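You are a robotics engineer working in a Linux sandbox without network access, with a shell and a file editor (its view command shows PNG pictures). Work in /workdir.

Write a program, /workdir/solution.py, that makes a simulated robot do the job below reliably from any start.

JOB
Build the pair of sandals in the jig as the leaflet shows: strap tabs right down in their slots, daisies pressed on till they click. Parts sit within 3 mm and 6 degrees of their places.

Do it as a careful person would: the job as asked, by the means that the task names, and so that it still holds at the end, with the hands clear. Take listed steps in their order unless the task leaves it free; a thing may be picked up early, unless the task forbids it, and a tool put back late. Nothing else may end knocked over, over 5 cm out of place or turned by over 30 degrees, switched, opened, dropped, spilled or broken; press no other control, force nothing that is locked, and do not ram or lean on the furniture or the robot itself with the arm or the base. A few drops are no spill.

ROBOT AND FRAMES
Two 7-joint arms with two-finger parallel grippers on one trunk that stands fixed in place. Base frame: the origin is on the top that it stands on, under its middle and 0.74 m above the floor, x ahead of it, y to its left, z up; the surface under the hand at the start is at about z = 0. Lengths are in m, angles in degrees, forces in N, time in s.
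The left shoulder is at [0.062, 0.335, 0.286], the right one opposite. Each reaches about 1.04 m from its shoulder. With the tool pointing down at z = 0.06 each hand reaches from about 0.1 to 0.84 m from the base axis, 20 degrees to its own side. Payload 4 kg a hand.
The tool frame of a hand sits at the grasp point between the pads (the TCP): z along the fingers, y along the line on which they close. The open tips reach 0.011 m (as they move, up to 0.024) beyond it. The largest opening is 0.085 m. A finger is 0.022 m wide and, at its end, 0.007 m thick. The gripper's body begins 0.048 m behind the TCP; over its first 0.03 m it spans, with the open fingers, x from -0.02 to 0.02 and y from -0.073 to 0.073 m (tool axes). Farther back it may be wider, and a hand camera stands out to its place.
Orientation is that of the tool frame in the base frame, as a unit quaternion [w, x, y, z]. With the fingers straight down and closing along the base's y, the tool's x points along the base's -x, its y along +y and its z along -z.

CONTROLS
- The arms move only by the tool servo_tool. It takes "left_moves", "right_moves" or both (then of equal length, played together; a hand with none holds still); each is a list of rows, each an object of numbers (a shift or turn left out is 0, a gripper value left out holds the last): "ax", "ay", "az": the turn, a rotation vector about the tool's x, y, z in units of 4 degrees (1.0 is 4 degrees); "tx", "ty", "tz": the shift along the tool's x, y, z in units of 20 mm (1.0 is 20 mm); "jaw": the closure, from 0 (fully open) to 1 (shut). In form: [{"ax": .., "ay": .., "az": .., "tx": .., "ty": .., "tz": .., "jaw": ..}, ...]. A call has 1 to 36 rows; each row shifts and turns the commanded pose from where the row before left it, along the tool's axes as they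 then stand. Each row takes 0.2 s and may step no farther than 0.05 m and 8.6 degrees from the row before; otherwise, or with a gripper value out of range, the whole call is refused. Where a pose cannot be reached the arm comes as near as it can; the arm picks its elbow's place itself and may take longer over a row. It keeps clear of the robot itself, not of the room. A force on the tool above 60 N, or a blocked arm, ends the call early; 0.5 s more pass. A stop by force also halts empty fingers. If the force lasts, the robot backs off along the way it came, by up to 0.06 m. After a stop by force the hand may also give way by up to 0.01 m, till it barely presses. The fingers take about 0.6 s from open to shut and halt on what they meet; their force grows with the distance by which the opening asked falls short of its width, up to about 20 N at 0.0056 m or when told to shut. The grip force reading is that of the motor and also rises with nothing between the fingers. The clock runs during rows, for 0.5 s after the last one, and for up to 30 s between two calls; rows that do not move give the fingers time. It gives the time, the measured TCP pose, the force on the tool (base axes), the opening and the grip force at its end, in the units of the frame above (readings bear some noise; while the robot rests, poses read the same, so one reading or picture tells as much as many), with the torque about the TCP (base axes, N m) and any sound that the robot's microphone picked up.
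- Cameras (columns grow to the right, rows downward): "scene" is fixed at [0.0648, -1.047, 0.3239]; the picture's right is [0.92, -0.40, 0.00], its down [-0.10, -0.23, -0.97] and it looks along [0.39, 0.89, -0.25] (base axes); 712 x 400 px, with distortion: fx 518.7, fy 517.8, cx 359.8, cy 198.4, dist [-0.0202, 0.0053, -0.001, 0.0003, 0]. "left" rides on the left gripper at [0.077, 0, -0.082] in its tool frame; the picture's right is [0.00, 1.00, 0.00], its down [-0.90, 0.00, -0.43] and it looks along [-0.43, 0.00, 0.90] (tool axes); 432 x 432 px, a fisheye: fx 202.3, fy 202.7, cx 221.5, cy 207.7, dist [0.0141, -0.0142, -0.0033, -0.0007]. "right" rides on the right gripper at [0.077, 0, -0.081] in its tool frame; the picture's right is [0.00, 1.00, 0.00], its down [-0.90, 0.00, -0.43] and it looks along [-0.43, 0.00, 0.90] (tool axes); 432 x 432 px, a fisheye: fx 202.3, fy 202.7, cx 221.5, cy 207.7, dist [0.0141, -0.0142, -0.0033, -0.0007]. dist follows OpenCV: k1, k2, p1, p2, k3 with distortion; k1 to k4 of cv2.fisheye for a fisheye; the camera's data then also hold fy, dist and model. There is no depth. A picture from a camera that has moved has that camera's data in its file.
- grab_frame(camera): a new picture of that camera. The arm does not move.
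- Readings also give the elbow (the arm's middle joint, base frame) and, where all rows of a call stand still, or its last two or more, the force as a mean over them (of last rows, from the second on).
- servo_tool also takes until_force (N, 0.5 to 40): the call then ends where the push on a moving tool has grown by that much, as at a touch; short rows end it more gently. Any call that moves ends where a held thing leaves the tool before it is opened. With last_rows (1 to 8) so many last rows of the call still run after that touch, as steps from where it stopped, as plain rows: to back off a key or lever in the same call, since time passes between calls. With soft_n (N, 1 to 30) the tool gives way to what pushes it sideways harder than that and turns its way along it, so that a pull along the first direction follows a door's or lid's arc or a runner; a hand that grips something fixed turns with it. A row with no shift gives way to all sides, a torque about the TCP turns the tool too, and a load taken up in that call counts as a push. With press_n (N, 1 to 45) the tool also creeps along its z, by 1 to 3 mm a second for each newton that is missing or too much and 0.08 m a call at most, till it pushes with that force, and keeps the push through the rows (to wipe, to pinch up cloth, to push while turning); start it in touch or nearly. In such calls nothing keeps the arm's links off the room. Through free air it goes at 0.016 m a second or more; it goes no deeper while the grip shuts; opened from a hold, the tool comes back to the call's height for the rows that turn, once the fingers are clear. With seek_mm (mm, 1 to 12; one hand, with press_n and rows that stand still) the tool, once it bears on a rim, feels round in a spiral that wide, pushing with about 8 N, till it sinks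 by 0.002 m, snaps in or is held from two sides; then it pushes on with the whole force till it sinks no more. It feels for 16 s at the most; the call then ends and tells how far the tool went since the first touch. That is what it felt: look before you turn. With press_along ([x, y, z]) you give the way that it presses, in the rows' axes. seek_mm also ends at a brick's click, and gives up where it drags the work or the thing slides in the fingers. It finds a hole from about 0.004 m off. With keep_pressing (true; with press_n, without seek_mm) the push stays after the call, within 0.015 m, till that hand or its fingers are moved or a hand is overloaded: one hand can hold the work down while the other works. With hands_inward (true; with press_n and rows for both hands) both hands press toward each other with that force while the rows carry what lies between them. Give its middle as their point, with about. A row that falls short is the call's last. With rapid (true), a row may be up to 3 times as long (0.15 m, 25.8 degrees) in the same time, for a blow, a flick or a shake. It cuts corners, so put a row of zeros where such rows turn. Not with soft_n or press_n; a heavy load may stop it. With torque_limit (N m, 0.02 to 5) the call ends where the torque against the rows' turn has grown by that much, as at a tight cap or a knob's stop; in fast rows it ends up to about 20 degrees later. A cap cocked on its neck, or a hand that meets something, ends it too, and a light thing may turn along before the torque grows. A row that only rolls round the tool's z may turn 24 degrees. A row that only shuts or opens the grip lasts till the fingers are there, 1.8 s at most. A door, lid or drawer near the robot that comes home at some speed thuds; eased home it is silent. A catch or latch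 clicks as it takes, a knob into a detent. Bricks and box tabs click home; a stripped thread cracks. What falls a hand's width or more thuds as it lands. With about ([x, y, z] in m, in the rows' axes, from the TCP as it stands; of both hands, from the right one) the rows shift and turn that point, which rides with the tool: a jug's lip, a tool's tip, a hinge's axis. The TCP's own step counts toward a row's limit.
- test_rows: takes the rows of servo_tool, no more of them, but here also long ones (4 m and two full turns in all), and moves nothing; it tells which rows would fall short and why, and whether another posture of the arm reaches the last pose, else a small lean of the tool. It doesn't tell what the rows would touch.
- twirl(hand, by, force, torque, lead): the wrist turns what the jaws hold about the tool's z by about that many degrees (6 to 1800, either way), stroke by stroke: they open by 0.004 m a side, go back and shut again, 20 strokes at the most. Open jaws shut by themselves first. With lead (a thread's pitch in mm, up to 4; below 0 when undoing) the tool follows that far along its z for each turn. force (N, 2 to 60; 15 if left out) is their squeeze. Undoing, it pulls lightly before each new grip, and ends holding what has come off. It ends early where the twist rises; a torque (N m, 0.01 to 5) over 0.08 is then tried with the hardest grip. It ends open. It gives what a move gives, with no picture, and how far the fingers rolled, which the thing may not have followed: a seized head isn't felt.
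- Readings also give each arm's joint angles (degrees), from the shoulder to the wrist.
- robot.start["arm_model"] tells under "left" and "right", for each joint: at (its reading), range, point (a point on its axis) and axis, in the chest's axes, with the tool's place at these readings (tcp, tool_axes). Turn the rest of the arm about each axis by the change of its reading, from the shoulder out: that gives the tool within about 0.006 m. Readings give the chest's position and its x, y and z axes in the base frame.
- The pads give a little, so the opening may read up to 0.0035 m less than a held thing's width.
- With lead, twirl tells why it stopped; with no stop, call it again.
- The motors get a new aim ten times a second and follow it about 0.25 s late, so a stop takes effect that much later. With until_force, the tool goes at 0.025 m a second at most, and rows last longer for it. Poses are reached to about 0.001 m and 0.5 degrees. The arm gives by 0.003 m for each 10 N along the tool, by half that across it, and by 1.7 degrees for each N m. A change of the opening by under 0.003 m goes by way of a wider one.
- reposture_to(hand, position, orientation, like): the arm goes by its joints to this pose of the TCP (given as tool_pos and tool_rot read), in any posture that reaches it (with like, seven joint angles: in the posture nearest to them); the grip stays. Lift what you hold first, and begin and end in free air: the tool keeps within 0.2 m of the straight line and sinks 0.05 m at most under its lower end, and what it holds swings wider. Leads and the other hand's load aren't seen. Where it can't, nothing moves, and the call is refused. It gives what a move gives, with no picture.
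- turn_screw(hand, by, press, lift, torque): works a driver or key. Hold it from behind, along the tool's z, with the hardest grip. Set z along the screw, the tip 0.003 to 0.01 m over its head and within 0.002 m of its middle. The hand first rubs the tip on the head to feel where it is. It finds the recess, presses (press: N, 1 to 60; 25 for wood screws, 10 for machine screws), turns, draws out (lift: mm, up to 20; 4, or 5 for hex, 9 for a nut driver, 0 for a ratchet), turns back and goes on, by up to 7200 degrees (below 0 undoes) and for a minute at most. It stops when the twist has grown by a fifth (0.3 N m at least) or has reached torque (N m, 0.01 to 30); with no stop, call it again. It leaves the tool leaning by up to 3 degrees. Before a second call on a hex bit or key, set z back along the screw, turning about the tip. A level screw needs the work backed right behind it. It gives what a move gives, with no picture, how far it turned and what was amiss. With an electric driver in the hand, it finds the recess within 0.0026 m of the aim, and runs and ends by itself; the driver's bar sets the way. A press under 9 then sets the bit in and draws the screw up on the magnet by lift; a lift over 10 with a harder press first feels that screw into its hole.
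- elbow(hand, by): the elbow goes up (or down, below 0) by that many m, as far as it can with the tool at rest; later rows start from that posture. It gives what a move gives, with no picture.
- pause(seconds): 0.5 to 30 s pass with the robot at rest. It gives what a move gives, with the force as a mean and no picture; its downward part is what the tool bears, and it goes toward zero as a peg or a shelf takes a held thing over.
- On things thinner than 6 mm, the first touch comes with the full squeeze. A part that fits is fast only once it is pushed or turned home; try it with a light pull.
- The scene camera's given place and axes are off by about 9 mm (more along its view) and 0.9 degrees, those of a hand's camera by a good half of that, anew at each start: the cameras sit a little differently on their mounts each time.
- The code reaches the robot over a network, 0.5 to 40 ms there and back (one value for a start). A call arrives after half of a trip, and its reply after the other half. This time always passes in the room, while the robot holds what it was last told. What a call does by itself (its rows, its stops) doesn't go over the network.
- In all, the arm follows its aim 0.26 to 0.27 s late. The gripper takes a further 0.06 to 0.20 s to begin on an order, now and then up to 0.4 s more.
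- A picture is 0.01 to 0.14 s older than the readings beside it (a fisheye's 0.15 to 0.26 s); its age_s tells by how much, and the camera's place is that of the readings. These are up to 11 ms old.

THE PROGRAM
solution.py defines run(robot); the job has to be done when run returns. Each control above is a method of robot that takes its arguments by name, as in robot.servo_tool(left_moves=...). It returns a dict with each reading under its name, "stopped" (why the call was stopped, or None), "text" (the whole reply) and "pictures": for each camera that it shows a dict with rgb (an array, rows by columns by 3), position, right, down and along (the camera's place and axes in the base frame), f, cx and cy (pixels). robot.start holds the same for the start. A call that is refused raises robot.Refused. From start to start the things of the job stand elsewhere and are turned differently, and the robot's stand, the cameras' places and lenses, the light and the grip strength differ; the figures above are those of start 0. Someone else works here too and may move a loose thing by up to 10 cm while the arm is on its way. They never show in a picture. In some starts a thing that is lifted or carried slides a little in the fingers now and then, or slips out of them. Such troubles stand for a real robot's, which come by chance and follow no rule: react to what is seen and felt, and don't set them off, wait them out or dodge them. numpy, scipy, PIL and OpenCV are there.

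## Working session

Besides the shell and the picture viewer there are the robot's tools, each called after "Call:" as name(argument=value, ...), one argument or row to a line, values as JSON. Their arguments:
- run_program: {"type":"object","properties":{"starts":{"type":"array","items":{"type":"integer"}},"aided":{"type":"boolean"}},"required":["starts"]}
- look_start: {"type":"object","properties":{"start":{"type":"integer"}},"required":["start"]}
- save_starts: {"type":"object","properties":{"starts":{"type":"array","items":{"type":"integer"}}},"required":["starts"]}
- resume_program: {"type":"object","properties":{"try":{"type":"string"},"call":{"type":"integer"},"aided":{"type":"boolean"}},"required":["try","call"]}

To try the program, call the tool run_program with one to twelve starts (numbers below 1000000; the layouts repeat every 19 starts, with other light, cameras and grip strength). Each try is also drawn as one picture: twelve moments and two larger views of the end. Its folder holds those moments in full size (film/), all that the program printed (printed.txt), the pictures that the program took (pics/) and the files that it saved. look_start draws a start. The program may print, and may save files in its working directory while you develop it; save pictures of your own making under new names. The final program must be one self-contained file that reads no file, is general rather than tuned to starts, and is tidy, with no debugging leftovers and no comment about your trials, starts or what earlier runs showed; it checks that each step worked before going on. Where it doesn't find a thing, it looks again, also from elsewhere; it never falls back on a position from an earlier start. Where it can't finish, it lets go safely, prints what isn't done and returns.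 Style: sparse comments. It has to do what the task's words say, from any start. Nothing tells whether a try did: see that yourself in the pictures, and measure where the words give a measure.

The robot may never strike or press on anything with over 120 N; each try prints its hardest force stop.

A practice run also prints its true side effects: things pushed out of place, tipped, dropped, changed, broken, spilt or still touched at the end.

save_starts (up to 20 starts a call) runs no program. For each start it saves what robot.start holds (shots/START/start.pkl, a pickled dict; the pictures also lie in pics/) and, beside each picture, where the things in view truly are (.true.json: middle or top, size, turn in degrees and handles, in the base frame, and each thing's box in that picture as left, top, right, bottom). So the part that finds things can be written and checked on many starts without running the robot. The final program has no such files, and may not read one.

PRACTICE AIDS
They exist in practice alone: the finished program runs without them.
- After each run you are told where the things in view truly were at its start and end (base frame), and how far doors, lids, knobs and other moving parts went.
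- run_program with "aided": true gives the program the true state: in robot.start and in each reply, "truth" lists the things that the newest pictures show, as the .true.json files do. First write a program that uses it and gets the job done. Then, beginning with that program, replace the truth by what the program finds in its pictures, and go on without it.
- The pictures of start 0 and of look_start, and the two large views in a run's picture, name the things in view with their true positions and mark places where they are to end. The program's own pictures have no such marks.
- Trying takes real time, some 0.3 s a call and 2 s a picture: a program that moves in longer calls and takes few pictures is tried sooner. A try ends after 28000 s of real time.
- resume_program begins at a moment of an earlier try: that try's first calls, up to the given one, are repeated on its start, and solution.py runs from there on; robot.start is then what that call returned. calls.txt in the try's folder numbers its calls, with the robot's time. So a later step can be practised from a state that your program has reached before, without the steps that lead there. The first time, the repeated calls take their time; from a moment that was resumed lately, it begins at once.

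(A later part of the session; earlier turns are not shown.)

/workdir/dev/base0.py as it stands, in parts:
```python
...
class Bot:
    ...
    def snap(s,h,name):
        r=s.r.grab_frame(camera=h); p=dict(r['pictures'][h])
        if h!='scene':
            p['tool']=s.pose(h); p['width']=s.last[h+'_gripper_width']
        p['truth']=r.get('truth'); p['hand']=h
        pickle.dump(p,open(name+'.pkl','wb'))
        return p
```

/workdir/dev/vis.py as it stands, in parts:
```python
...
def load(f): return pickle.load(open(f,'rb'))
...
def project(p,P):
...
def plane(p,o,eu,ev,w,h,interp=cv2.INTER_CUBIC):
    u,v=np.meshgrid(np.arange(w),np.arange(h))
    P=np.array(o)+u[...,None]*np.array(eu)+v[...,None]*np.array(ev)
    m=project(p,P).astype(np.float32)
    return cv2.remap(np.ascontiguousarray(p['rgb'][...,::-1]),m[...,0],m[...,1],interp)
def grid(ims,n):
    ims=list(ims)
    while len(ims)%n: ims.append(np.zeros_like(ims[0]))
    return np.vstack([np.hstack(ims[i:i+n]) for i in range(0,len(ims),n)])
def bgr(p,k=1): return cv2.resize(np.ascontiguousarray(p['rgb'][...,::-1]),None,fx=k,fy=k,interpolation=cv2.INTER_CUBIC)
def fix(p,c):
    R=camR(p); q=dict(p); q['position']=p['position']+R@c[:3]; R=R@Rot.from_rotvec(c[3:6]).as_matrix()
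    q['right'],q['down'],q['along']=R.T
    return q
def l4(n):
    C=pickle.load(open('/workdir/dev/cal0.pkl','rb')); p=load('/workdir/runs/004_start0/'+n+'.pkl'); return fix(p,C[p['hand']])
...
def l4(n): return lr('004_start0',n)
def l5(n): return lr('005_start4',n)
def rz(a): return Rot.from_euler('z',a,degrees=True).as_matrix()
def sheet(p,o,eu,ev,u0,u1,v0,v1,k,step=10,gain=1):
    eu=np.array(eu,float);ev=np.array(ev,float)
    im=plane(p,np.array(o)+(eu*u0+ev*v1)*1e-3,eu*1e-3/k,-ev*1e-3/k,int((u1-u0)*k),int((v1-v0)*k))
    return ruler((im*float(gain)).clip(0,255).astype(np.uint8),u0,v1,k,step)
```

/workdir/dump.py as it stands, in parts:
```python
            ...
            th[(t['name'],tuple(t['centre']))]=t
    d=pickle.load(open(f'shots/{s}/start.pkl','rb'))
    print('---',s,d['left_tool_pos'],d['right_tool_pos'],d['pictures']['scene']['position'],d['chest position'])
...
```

Call:
run_program(
  starts=[20,24,31,36],
  aided=true,
)

```text
start 20: the program ran to its end; ended at 54 s after 29 calls; force stops 0; side effects: none; picture: runs/007_start20/film.png
truly, at the start (base frame, m): sandal jig middle [0.336, -0.01, 0.019], turned -90.0 degrees; left rubber sole middle [0.344, 0.279, 0.023], turned -90.0 degrees; left cork platform middle [0.344, 0.174, 0.017], turned -90.0 degrees; left footbed middle [0.336, 0.436, 0.014], turned 71.0 degrees; toe strap middle [0.601, 0.358, 0.026], turned 94.0 degrees; instep strap middle [0.658, 0.222, 0.031], turned 168.0 degrees; right rubber sole middle [0.344, -0.194, 0.023], turned -90.0 degrees; right cork platform middle [0.311, -0.463, 0.017], turned -135.0 degrees; right footbed middle [0.344, -0.299, 0.014], turned -90.0 degrees; toe strap middle [0.509, -0.23, 0.037], turned -90.0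 degrees; instep strap middle [0.594, -0.386, 0.031], turned -47.0 degrees; daisy middle [0.515, 0.027, 0.014], turned -111.0 degrees; daisy middle [0.619, -0.279, 0.005], turned -74.0 degrees; sandal board middle [0.374, -0.01, 0.013], turned -90.0 degrees; sandal leaflet middle [0.644, -0.01, 0.133], turned -90.0 degrees
truly, at the end (base frame, m): sandal jig middle [0.336, -0.01, 0.019], turned -90.0 degrees; left rubber sole middle [0.344, 0.279, 0.023], turned -90.0 degrees; left cork platform middle [0.344, 0.174, 0.017], turned -90.0 degrees; left footbed middle [0.336, 0.436, 0.014], turned 71.0 degrees; toe strap middle [0.601, 0.358, 0.026], turned 94.0 degrees; instep strap middle [0.655, 0.222, 0.031], turned 168.0 degrees; right rubber sole middle [0.344, -0.194, 0.023], turned -90.0 degrees; right cork platform middle [0.311, -0.463, 0.017], turned -135.0 degrees; right footbed middle [0.344, -0.299, 0.014], turned -90.0 degrees; toe strap middle [0.509, -0.23, 0.037], turned -90.0 degrees; instep strap middle [0.594, -0.386, 0.031], turned -47.0 degrees; daisy middle [0.515, 0.027, 0.014], turned -111.0 degrees; daisy middle [0.619, -0.279, 0.005], turned -74.0 degrees

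start 24: the program ran to its end; ended at 54 s after 29 calls; force stops 0; side effects: none; picture: runs/007_start24/film.png
truly, at the start (base frame, m): sandal jig middle [0.336, -0.16, 0.019], turned -90.0 degrees; left rubber sole middle [0.243, 0.135, 0.023], turned 97.0 degrees; left cork platform middle [0.344, 0.024, 0.017], turned -90.0 degrees; left footbed middle [0.448, 0.297, 0.012], turned 105.0 degrees; toe strap middle [0.55, 0.148, 0.03], turned 48.0 degrees; instep strap middle [0.455, 0.101, 0.04], turned -30.0 degrees; right rubber sole middle [0.344, -0.344, 0.023], turned -90.0 degrees; right cork platform middle [0.28, -0.626, 0.015], turned 107.0 degrees; right footbed middle [0.344, -0.449, 0.014], turned -90.0 degrees; toe strap middle [0.501, -0.427, 0.035], turned -14.0 degrees; instep strap middle [0.42, -0.537, 0.04], turned -116.0 degrees; daisy middle [0.425, 0.179, 0.014], turned 138.0 degrees; daisy middle [0.51, -0.189, 0.014], turned -151.0 degrees; sandal leaflet middle [0.644, -0.16, 0.133], turned -90.0 degrees; sandal board middle [0.374, -0.16, 0.013], turned -90.0 degrees
truly, at the end (base frame, m): sandal jig middle [0.336, -0.16, 0.019], turned -90.0 degrees; left rubber sole middle [0.243, 0.135, 0.023], turned 97.0 degrees; left cork platform middle [0.344, 0.024, 0.017], turned -90.0 degrees; left footbed middle [0.448, 0.297, 0.012], turned 105.0 degrees; toe strap middle [0.55, 0.148, 0.03], turned 48.0 degrees; instep strap middle [0.455, 0.101, 0.04], turned -30.0 degrees; right rubber sole middle [0.344, -0.344, 0.023], turned -90.0 degrees; right cork platform middle [0.28, -0.626, 0.015], turned 107.0 degrees; right footbed middle [0.344, -0.449, 0.014], turned -90.0 degrees; toe strap middle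 [0.501, -0.427, 0.035], turned -14.0 degrees; instep strap middle [0.42, -0.537, 0.04], turned -116.0 degrees; daisy middle [0.425, 0.179, 0.014], turned 138.0 degrees; daisy middle [0.51, -0.189, 0.014], turned -151.0 degrees

start 31: the program ran to its end; ended at 56 s after 29 calls; force stops 0; side effects: none; picture: runs/007_start31/film.png
truly, at the start (base frame, m): sandal jig middle [0.241, -0.097, 0.019], turned 88.0 degrees; left rubber sole middle [0.294, 0.179, 0.023], turned -90.0 degrees; left cork platform middle [0.294, 0.074, 0.017], turned -90.0 degrees; left footbed middle [0.267, 0.377, 0.011], turned 147.0 degrees; toe strap middle [0.551, 0.246, 0.014], turned 140.0 degrees; instep strap middle [0.459, 0.11, 0.042], turned -90.0 degrees; right rubber sole middle [0.294, -0.294, 0.023], turned -90.0 degrees; right cork platform middle [0.405, -0.537, 0.017], turned 100.0 degrees; right footbed middle [0.294, -0.399, 0.014], turned -90.0 degrees; toe strap middle [0.459, -0.33, 0.037], turned -90.0 degrees; instep strap middle [0.549, -0.452, 0.031], turned 48.0 degrees; daisy middle [0.553, 0.141, 0.005], turned 27.0 degrees; daisy middle [0.423, 0.013, 0.014], turned 96.0 degrees; sandal leaflet middle [0.594, -0.11, 0.133], turned -90.0 degrees; sandal board middle [0.324, -0.11, 0.013], turned -90.0 degrees
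truly, at the end (base frame, m): sandal jig middle [0.241, -0.097, 0.019], turned 88.0 degrees; left rubber sole middle [0.294, 0.179, 0.023], turned -90.0 degrees; left cork platform middle [0.294, 0.074, 0.017], turned -90.0 degrees; left footbed middle [0.267, 0.377, 0.011], turned 147.0 degrees; toe strap middle [0.551, 0.246, 0.014], turned 140.0 degrees; instep strap middle [0.459, 0.11, 0.042], turned -90.0 degrees; right rubber sole middle [0.294, -0.294, 0.023], turned -90.0 degrees; right cork platform middle [0.405, -0.537, 0.017], turned 100.0 degrees; right footbed middle [0.294, -0.399, 0.014], turned -90.0 degrees; toe strap middle [0.459, -0.33, 0.037], turned -90.0 degrees; instep strap middle [0.549, -0.452, 0.031], turned 48.0 degrees; daisy middle [0.553, 0.141, 0.005], turned 27.0 degrees; daisy middle [0.423, 0.013, 0.014], turned 96.0 degrees

start 36: the program ran to its end; ended at 57 s after 29 calls; force stops 0; side effects: none; picture: runs/007_start36/film.png
truly, at the start (base frame, m): sandal jig middle [0.286, -0.11, 0.019], turned -90.0 degrees; left rubber sole middle [0.294, 0.179, 0.023], turned -90.0 degrees; left cork platform middle [0.223, 0.066, 0.017], turned 95.0 degrees; left footbed middle [0.271, 0.311, 0.014], turned 77.0 degrees; toe strap middle [0.465, 0.343, 0.03], turned 31.0 degrees; instep strap middle [0.524, 0.192, 0.031], turned 29.0 degrees; right rubber sole middle [0.294, -0.294, 0.023], turned -90.0 degrees; right cork platform middle [0.301, -0.588, 0.014], turned 61.0 degrees; right footbed middle [0.308, -0.402, 0.014], turned -86.0 degrees; toe strap middle [0.459, -0.33, 0.037], turned -90.0 degrees; instep strap middle [0.549, -0.412, 0.031], turned -43.0 degrees; daisy middle [0.649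, 0.198, 0.005], turned 14.0 degrees; daisy middle [0.457, -0.148, 0.014], turned 4.0 degrees; sandal leaflet middle [0.601, -0.066, 0.133], turned -89.0 degrees; sandal board middle [0.324, -0.11, 0.013], turned -90.0 degrees
truly, at the end (base frame, m): sandal jig middle [0.286, -0.11, 0.019], turned -90.0 degrees; left rubber sole middle [0.294, 0.179, 0.023], turned -90.0 degrees; left cork platform middle [0.223, 0.066, 0.017], turned 95.0 degrees; left footbed middle [0.271, 0.311, 0.014], turned 77.0 degrees; toe strap middle [0.465, 0.343, 0.03], turned 31.0 degrees; instep strap middle [0.524, 0.192, 0.031], turned 29.0 degrees; right rubber sole middle [0.294, -0.294, 0.023], turned -90.0 degrees; right cork platform middle [0.301, -0.588, 0.014], turned 61.0 degrees; right footbed middle [0.308, -0.402, 0.014], turned -86.0 degrees; toe strap middle [0.459, -0.33, 0.037], turned -90.0 degrees; instep strap middle [0.549, -0.412, 0.031], turned -43.0 degrees; daisy middle [0.649, 0.198, 0.005], turned 14.0 degrees; daisy middle [0.457, -0.148, 0.014], turned 4.0 degrees
```

```bash
cd /workdir; ls runs; cat runs/*start24/j.txt
```

```text
002_start1
003_start0
004_start0
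005_start4
006_start4
007_start20
007_start24
007_start31
007_start36
jig_left0 [42.3, 49.3, -26.9, 78.9, 24.3, 57.6, 61.2]
jig_left1 [56.2, 56.5, -12.1, 51.6, 11.3, 88.0, 13.1]
jig_left2 [70.3, 46.9, 11.2, 80.2, -10.3, 53.7, -80.7]
jig_left3 [61.1, 37.0, 1.3, 55.6, -0.7, 87.6, -39.5]
sur_left0 [22.8, 18.5, 11.5, 88.0, -3.7, 73.5, -10.5]
sur_left1 [33.4, -6.5, 2.1, 116.3, 0.3, 70.3, -31.7]
jig_right0 [16.4, 23.5, -10.9, 128.2, 8.8, 28.8, 72.5]
jig_right1 [38.6, 30.8, 10.3, 103.4, -4.5, 66.5, 5.5]
jig_right2 [60.6, 26.8, 30.1, 128.6, -26.4, 30.6, -63.3]
jig_right3 [60.2, 3.3, 30.8, 105.2, -1.3, 71.9, -37.7]
sur_right0 [3.9, 28.1, 48.4, 81.5, -21.0, 79.9, 44.9]
sur_right1 [11.2, -4.0, 50.9, 113.2, 3.3, 69.5, 38.5]
```

```bash
cd /workdir
cat > /tmp/a.py <<'E'
import sys,glob,os;sys.path.insert(0,'dev')
from vis import *
np.set_printoptions(precision=2,suppress=True,linewidth=200)
S={}
rng=np.random.default_rng(0)
for s in range(19):
    d=load(f'shots/{s}/start.pkl')
    for h in('left','right'):
        p=d['pictures'][h]; T=json.load(open(f'shots/{s}/pics/000_{h}.true.json'))['things']
        L=np.log(cv2.GaussianBlur(p['rgb'].astype(np.float32),(0,0),0.6)+6); F=np.dstack([L[...,0]-L[...,1],L[...,2]-L[...,1],L[...,1]])
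        def samp(P):
            uv=project(p,P); ok=(np.hypot(*(uv-[221,208]).T)<200)&(uv[:,1]<235)&(uv.min(1)>0)&(uv.max(1)<430); uv=uv[ok].round().astype(int); return F[uv[:,1],uv[:,0]]
        B=[t for t in T if t['name']=='sandal board'][0]['centre']
        ref=np.median(samp(np.c_[B[0]+rng.uniform(0.08,0.15,400),B[1]+rng.uniform(-0.44,0.44,400),np.full(400,0.009)]),0)
        S.setdefault('ref',[]).append(ref)
        w=samp(np.c_[B[0]+rng.uniform(0.18,0.3,400),B[1]+rng.choice([-1,1],400)*rng.uniform(0.28,0.55,400),np.full(400,0.0)])
        if len(w)>20:S.setdefault('wood',[]).extend(w-ref)
        w=samp(np.array([[B[0]+0.135,B[1]+y,0.025] for y in(-.34,-.22,.22,.34)]))
        if len(w)>1:S.setdefault('holder',[]).append(np.median(w,0)-ref)
        for t in T:
            n=t['name'].replace('left ','').replace('right ',''); c=np.array(t['centre']); R=rz(t['yaw'])
            if n in('rubber sole','cork platform','footbed'):
                P=c*[1,1,0]+np.c_[rng.uniform(-.012,.012,60),rng.uniform(-.05,.05,60),np.full(60,0.02)]@R.T
            elif n=='sandal jig':
                P=c+np.c_[rng.uniform(-.01,.01,60),rng.uniform(-.09,.02,60),np.zeros(60)]@R.T; S.setdefault('plate',[]).extend(samp(P)-ref)
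                P=c+np.c_[rng.choice([-1,1],60)*rng.uniform(.045,.065,60),rng.uniform(0,.06,60),np.zeros(60)]@R.T
            elif 'strap' in n or n=='daisy':
                x0,y0,x1,y1=t['box']
                if min(x0,y0)<20 or x1>410 or y1>240: continue
                a=F[y0:y1,x0:x1].reshape(-1,3)-ref
                if n=='daisy':
                    a=F[(y0+y1)//2-3:(y0+y1)//2+4,(x0+x1)//2-3:(x0+x1)//2+4].reshape(-1,3)-ref
                    S.setdefault('yolk',[]).append(a[a[:,1].argmin()]); S.setdefault('petal',[]).append(a[(a[:,1]+a[:,2]).argmax()])
                else: k=np.argsort(-(a[:,0]+0.5*a[:,1])); S.setdefault(n,[]).extend(a[k[:len(k)//4]])
                continue
            else: continue
            S.setdefault(n,[]).extend(samp(P)-ref)
for n,a in S.items():
    a=np.array(a); print(n.ljust(14),*[np.percentile(a[:,i],[2,15,50,85,98]) for i in range(3)])
E
python3 /tmp/a.py; python3 -c "
import sys;sys.path.insert(0,'dev')
from vis import *
cv2.imwrite('v/a.png',grid([bgr(load(f'runs/007_start{s}/'+n+'.pkl'),1)[:300] for s in (20,36) for n in ['jig_left0','jig_left1','jig_left2','jig_left3','sur_left0','sur_left1']],4))
"
```

```text
Traceback (most recent call last):
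  File "/tmp/a.py", line 28, in <module>
    x0,y0,x1,y1=t['box']
                ~^^^^^^^
KeyError: 'box'
```

View /workdir/v/a.png

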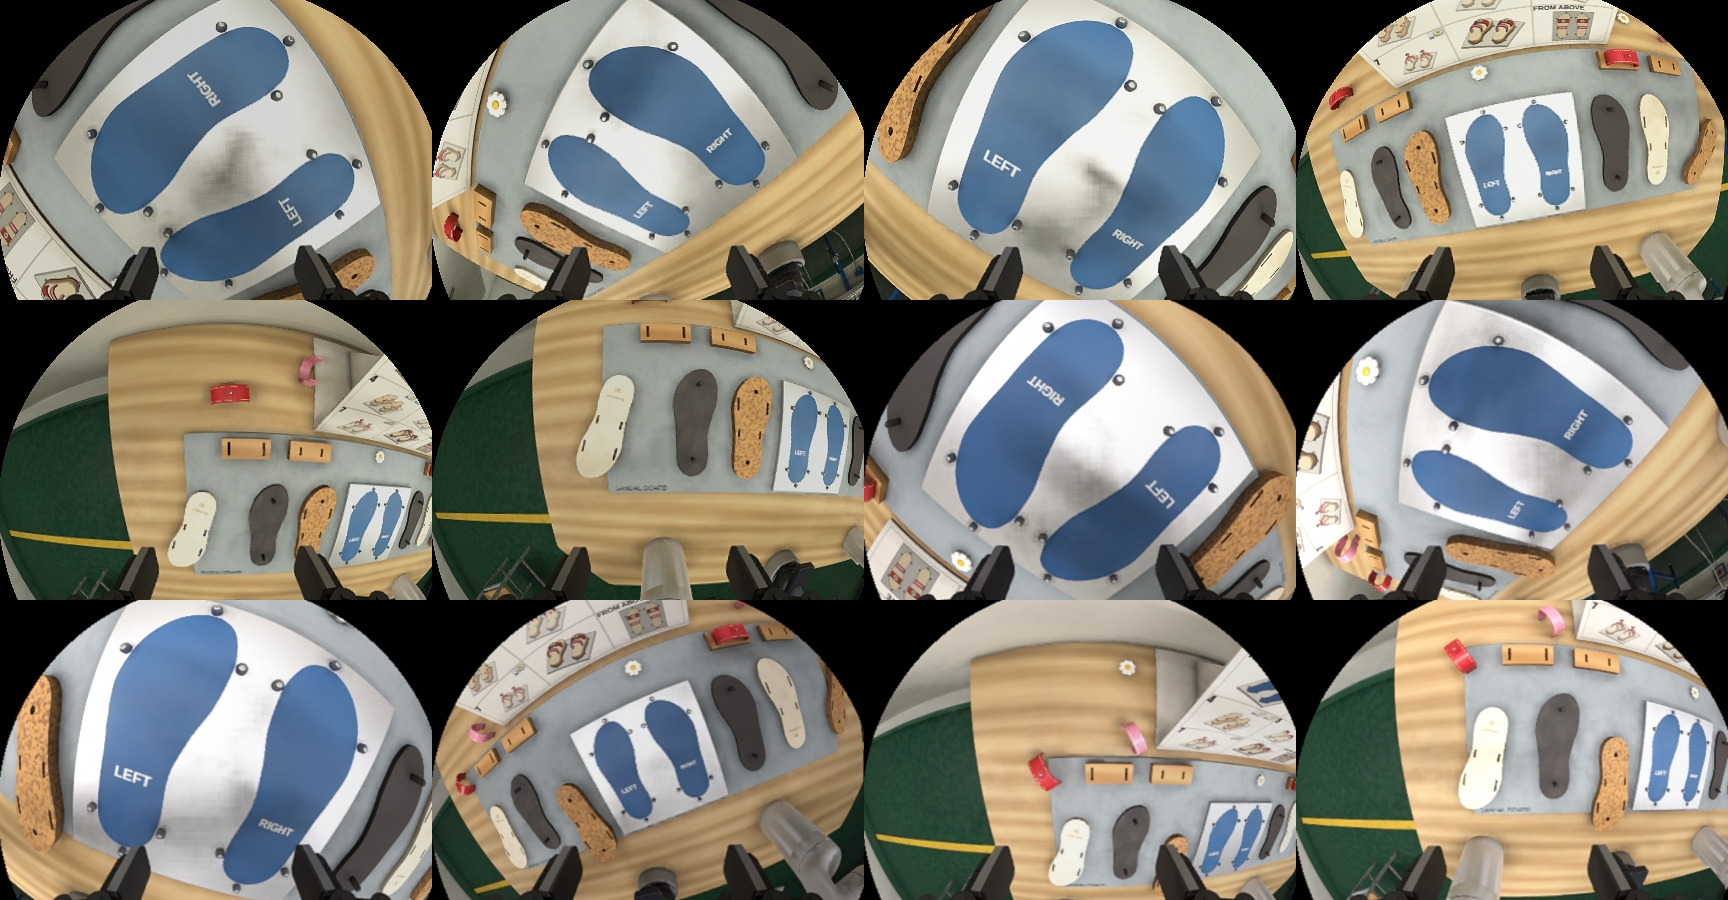

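```bash
cd /workdir; sed -i "s/t\['box'\]/t.get('box',[0,0,0,0])/" /tmp/a.py; python3 /tmp/a.py
cat > /tmp/b.py <<'E'
import sys;sys.path.insert(0,'dev')
from vis import *
C=load('dev/cals.pkl')['004_start0','right']
V=[fix(load(f'runs/003_start0/leaf_{n}.pkl'),C) for n in ('all','01','11','21')]
best=[]
for ang in np.arange(25,42,1.):
  for x0 in np.arange(0.490,0.506,0.002):
    up=np.array([np.sin(np.radians(ang)),0,np.cos(np.radians(ang))])
    f=lambda p,a,b:cv2.GaussianBlur(plane(p,np.array([x0,-0.04,0])+up*a,[0,-1e-3,0],up*1e-3,140,b).mean(2),(0,0),1).ravel()
    best.append((np.corrcoef(f(V[0],.19,110),f(V[1],.19,110))[0,1]+np.corrcoef(f(V[0],.01,80),f(V[3],.01,80))[0,1],ang,x0))
print(sorted(best)[-3:]); _,ang,x0=max(best); up=np.array([np.sin(np.radians(ang)),0,np.cos(np.radians(ang))])
a=sheet(V[0],[x0,-0.11,0],[0,-1,0],up,-230,230,-20,340,1.7,20)
b=[sheet(l4(n),[0.294,-0.294,z],[1,0,0],[0,1,0],-110,110,-45,45,3.4,10,2) for n,z in (('rsole4',0.0153),('rsole1',0.0153))]
cv2.imwrite('v/a.png',np.hstack([a,np.vstack(b)]))
E
python3 /tmp/b.py
```

```text
ref            [-0.07 -0.07 -0.04 -0.    0.04] [-0.08 -0.05 -0.    0.04  0.05] [4.9  4.96 5.06 5.19 5.27]
wood           [0.06 0.2  0.22 0.25 0.65] [-0.39 -0.37 -0.34 -0.28 -0.01] [-0.79 -0.17 -0.05  0.06  0.28]
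holder         [0.29 0.3  0.31 0.46 0.68] [-0.46 -0.44 -0.41 -0.19  0.01] [-0.51 -0.36 -0.12 -0.08 -0.06]
plate          [-0.05  0.01  0.04  0.06  0.07] [-0.06 -0.03 -0.    0.03  0.06] [0.26 0.31 0.42 0.55 0.57]
sandal jig     [-0.34 -0.3  -0.27 -0.25 -0.21] [0.25 0.27 0.29 0.31 0.33] [-0.37 -0.31 -0.23 -0.16 -0.1 ]
rubber sole    [0.06 0.07 0.08 0.09 0.1 ] [-0.05 -0.04 -0.03 -0.02 -0.01] [-0.76 -0.7  -0.63 -0.55 -0.49]
cork platform  [0.28 0.3  0.31 0.32 0.35] [-0.46 -0.43 -0.41 -0.39 -0.36] [-0.39 -0.15 -0.07 -0.    0.05]
footbed        [0.01 0.05 0.07 0.09 0.11] [-0.15 -0.13 -0.11 -0.07 -0.01] [0.22 0.32 0.39 0.45 0.49]
toe strap      [0.63 0.96 1.16 1.26 1.34] [-0.29 -0.06  0.01  0.03  0.06] [-1.55 -1.23 -1.   -0.81 -0.55]
yolk           [0.07 0.13 0.17 0.2  0.21] [-0.76 -0.65 -0.45 -0.28 -0.22] [-0.05  0.08  0.18  0.25  0.3 ]
petal          [-0.02  0.03  0.05  0.07  0.08] [-0.09 -0.07 -0.06 -0.04  0.  ] [0.22 0.3  0.38 0.47 0.52]
instep strap   [0.25 0.37 0.46 0.53 0.63] [-0.16 -0.02  0.09  0.12  0.14] [-1.01 -0.7  -0.19 -0.02  0.08]
[(np.float64(1.820138318295498), np.float64(28.0), np.float64(0.502)), (np.float64(1.8213654551154432), np.float64(27.0), np.float64(0.504)), (np.float64(1.8255974539333193), np.float64(28.0), np.float64(0.5))]
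```

View /workdir/v/a.png

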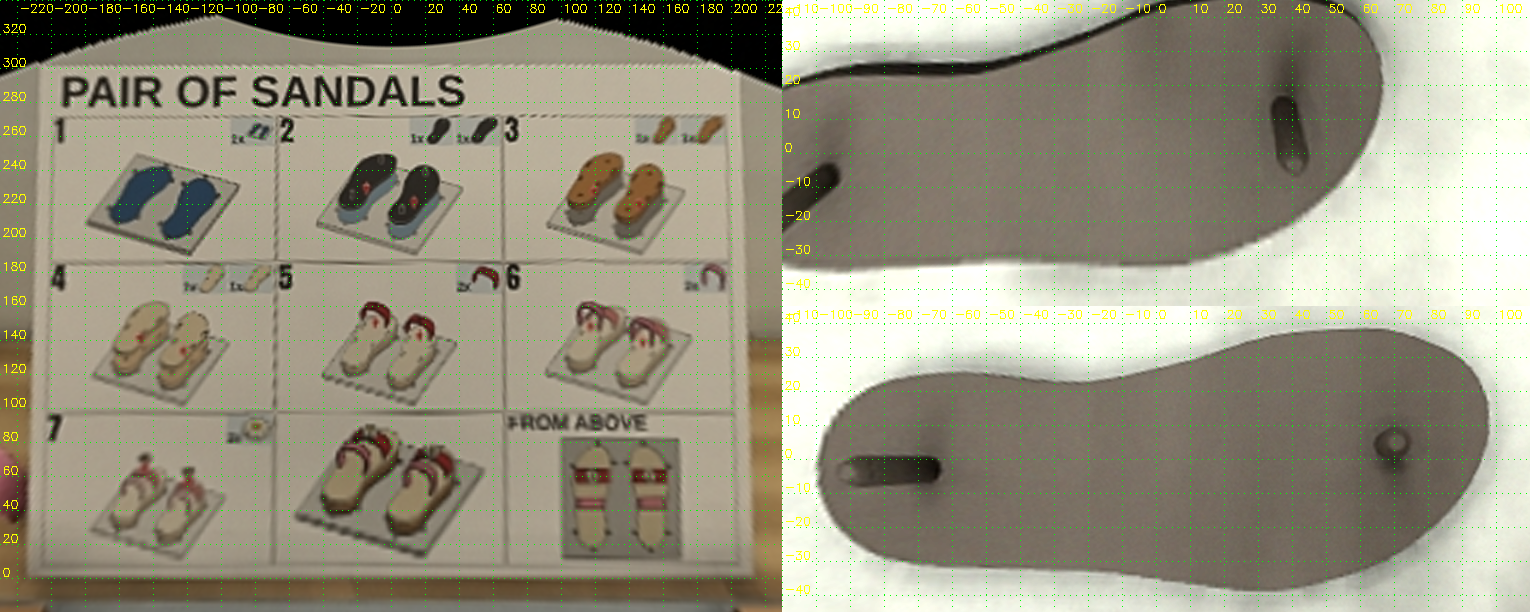

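```bash
cd /workdir
python3 -c "
import sys;sys.path.insert(0,'dev')
from cal1 import *
K=load('dev/cal0.pkl')['K']*1000-[0,55.45]
print([tuple(float(x) for x in k) for k in K.round(1)])
R=rz(-9)
a=[sheet(l4(n),[0.303,-0.553,0.0253],R[:,0],R[:,1],-105,105,-42,42,4,10,1.3) for n in ('rcork1','rcork2')]
R=rz(-49)
b=[sheet(l4(n),[0.447,-0.056,0.017],[1,0,0],[0,1,0],-21,21,-21,21,8,5) for n in ('daisy0','daisy1','jig_right6')]+[sheet(l5(n),[0.608,0.247,0.008],[1,0,0],[0,1,0],-21,21,-21,21,8,5) for n in ('lying1','lying2')]
for n in ('daisy0','daisy1','jig_right6'): print(l4(n)['position']-[0.447,-0.056,0.017])
for n in ('lying1','lying2'): print(l5(n)['position']-[0.608,0.247,0.008])
cv2.imwrite('v/a.png',np.vstack([np.hstack(a),np.hstack(b)]))
"
```

```text
[(97.6, -12.5), (95.8, -0.8), (90.2, 10.1), (82.1, 18.9), (72.5, 26.7), (60.7, 32.1), (51.6, 35.0), (39.3, 37.9), (26.0, 38.2), (15.4, 36.8), (4.3, 35.3), (-7.5, 33.6), (-18.3, 32.4), (-29.1, 32.2), (-40.7, 31.7), (-51.7, 31.5), (-63.2, 30.6), (-75.4, 29.2), (-87.2, 24.0), (-95.5, 13.9), (-97.5, 1.5), (-94.7, -9.9), (-87.3, -18.5), (-77.7, -23.3), (-66.9, -24.9), (-55.7, -26.1), (-44.5, -25.1), (-33.3, -23.8), (-21.9, -23.1), (-10.5, -24.4), (0.5, -26.9), (11.6, -29.6), (22.3, -33.0), (33.2, -36.2), (44.3, -37.7), (55.5, -38.3), (66.6, -38.1), (77.2, -35.6), (87.3, -31.1), (94.8, -23.4)]
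[-0.01 -0.01  0.15]
[-0.03  0.07  0.1 ]
[-0.02 -0.05  0.16]
[0.03 0.09 0.13]
[-0.    0.11  0.12]
```

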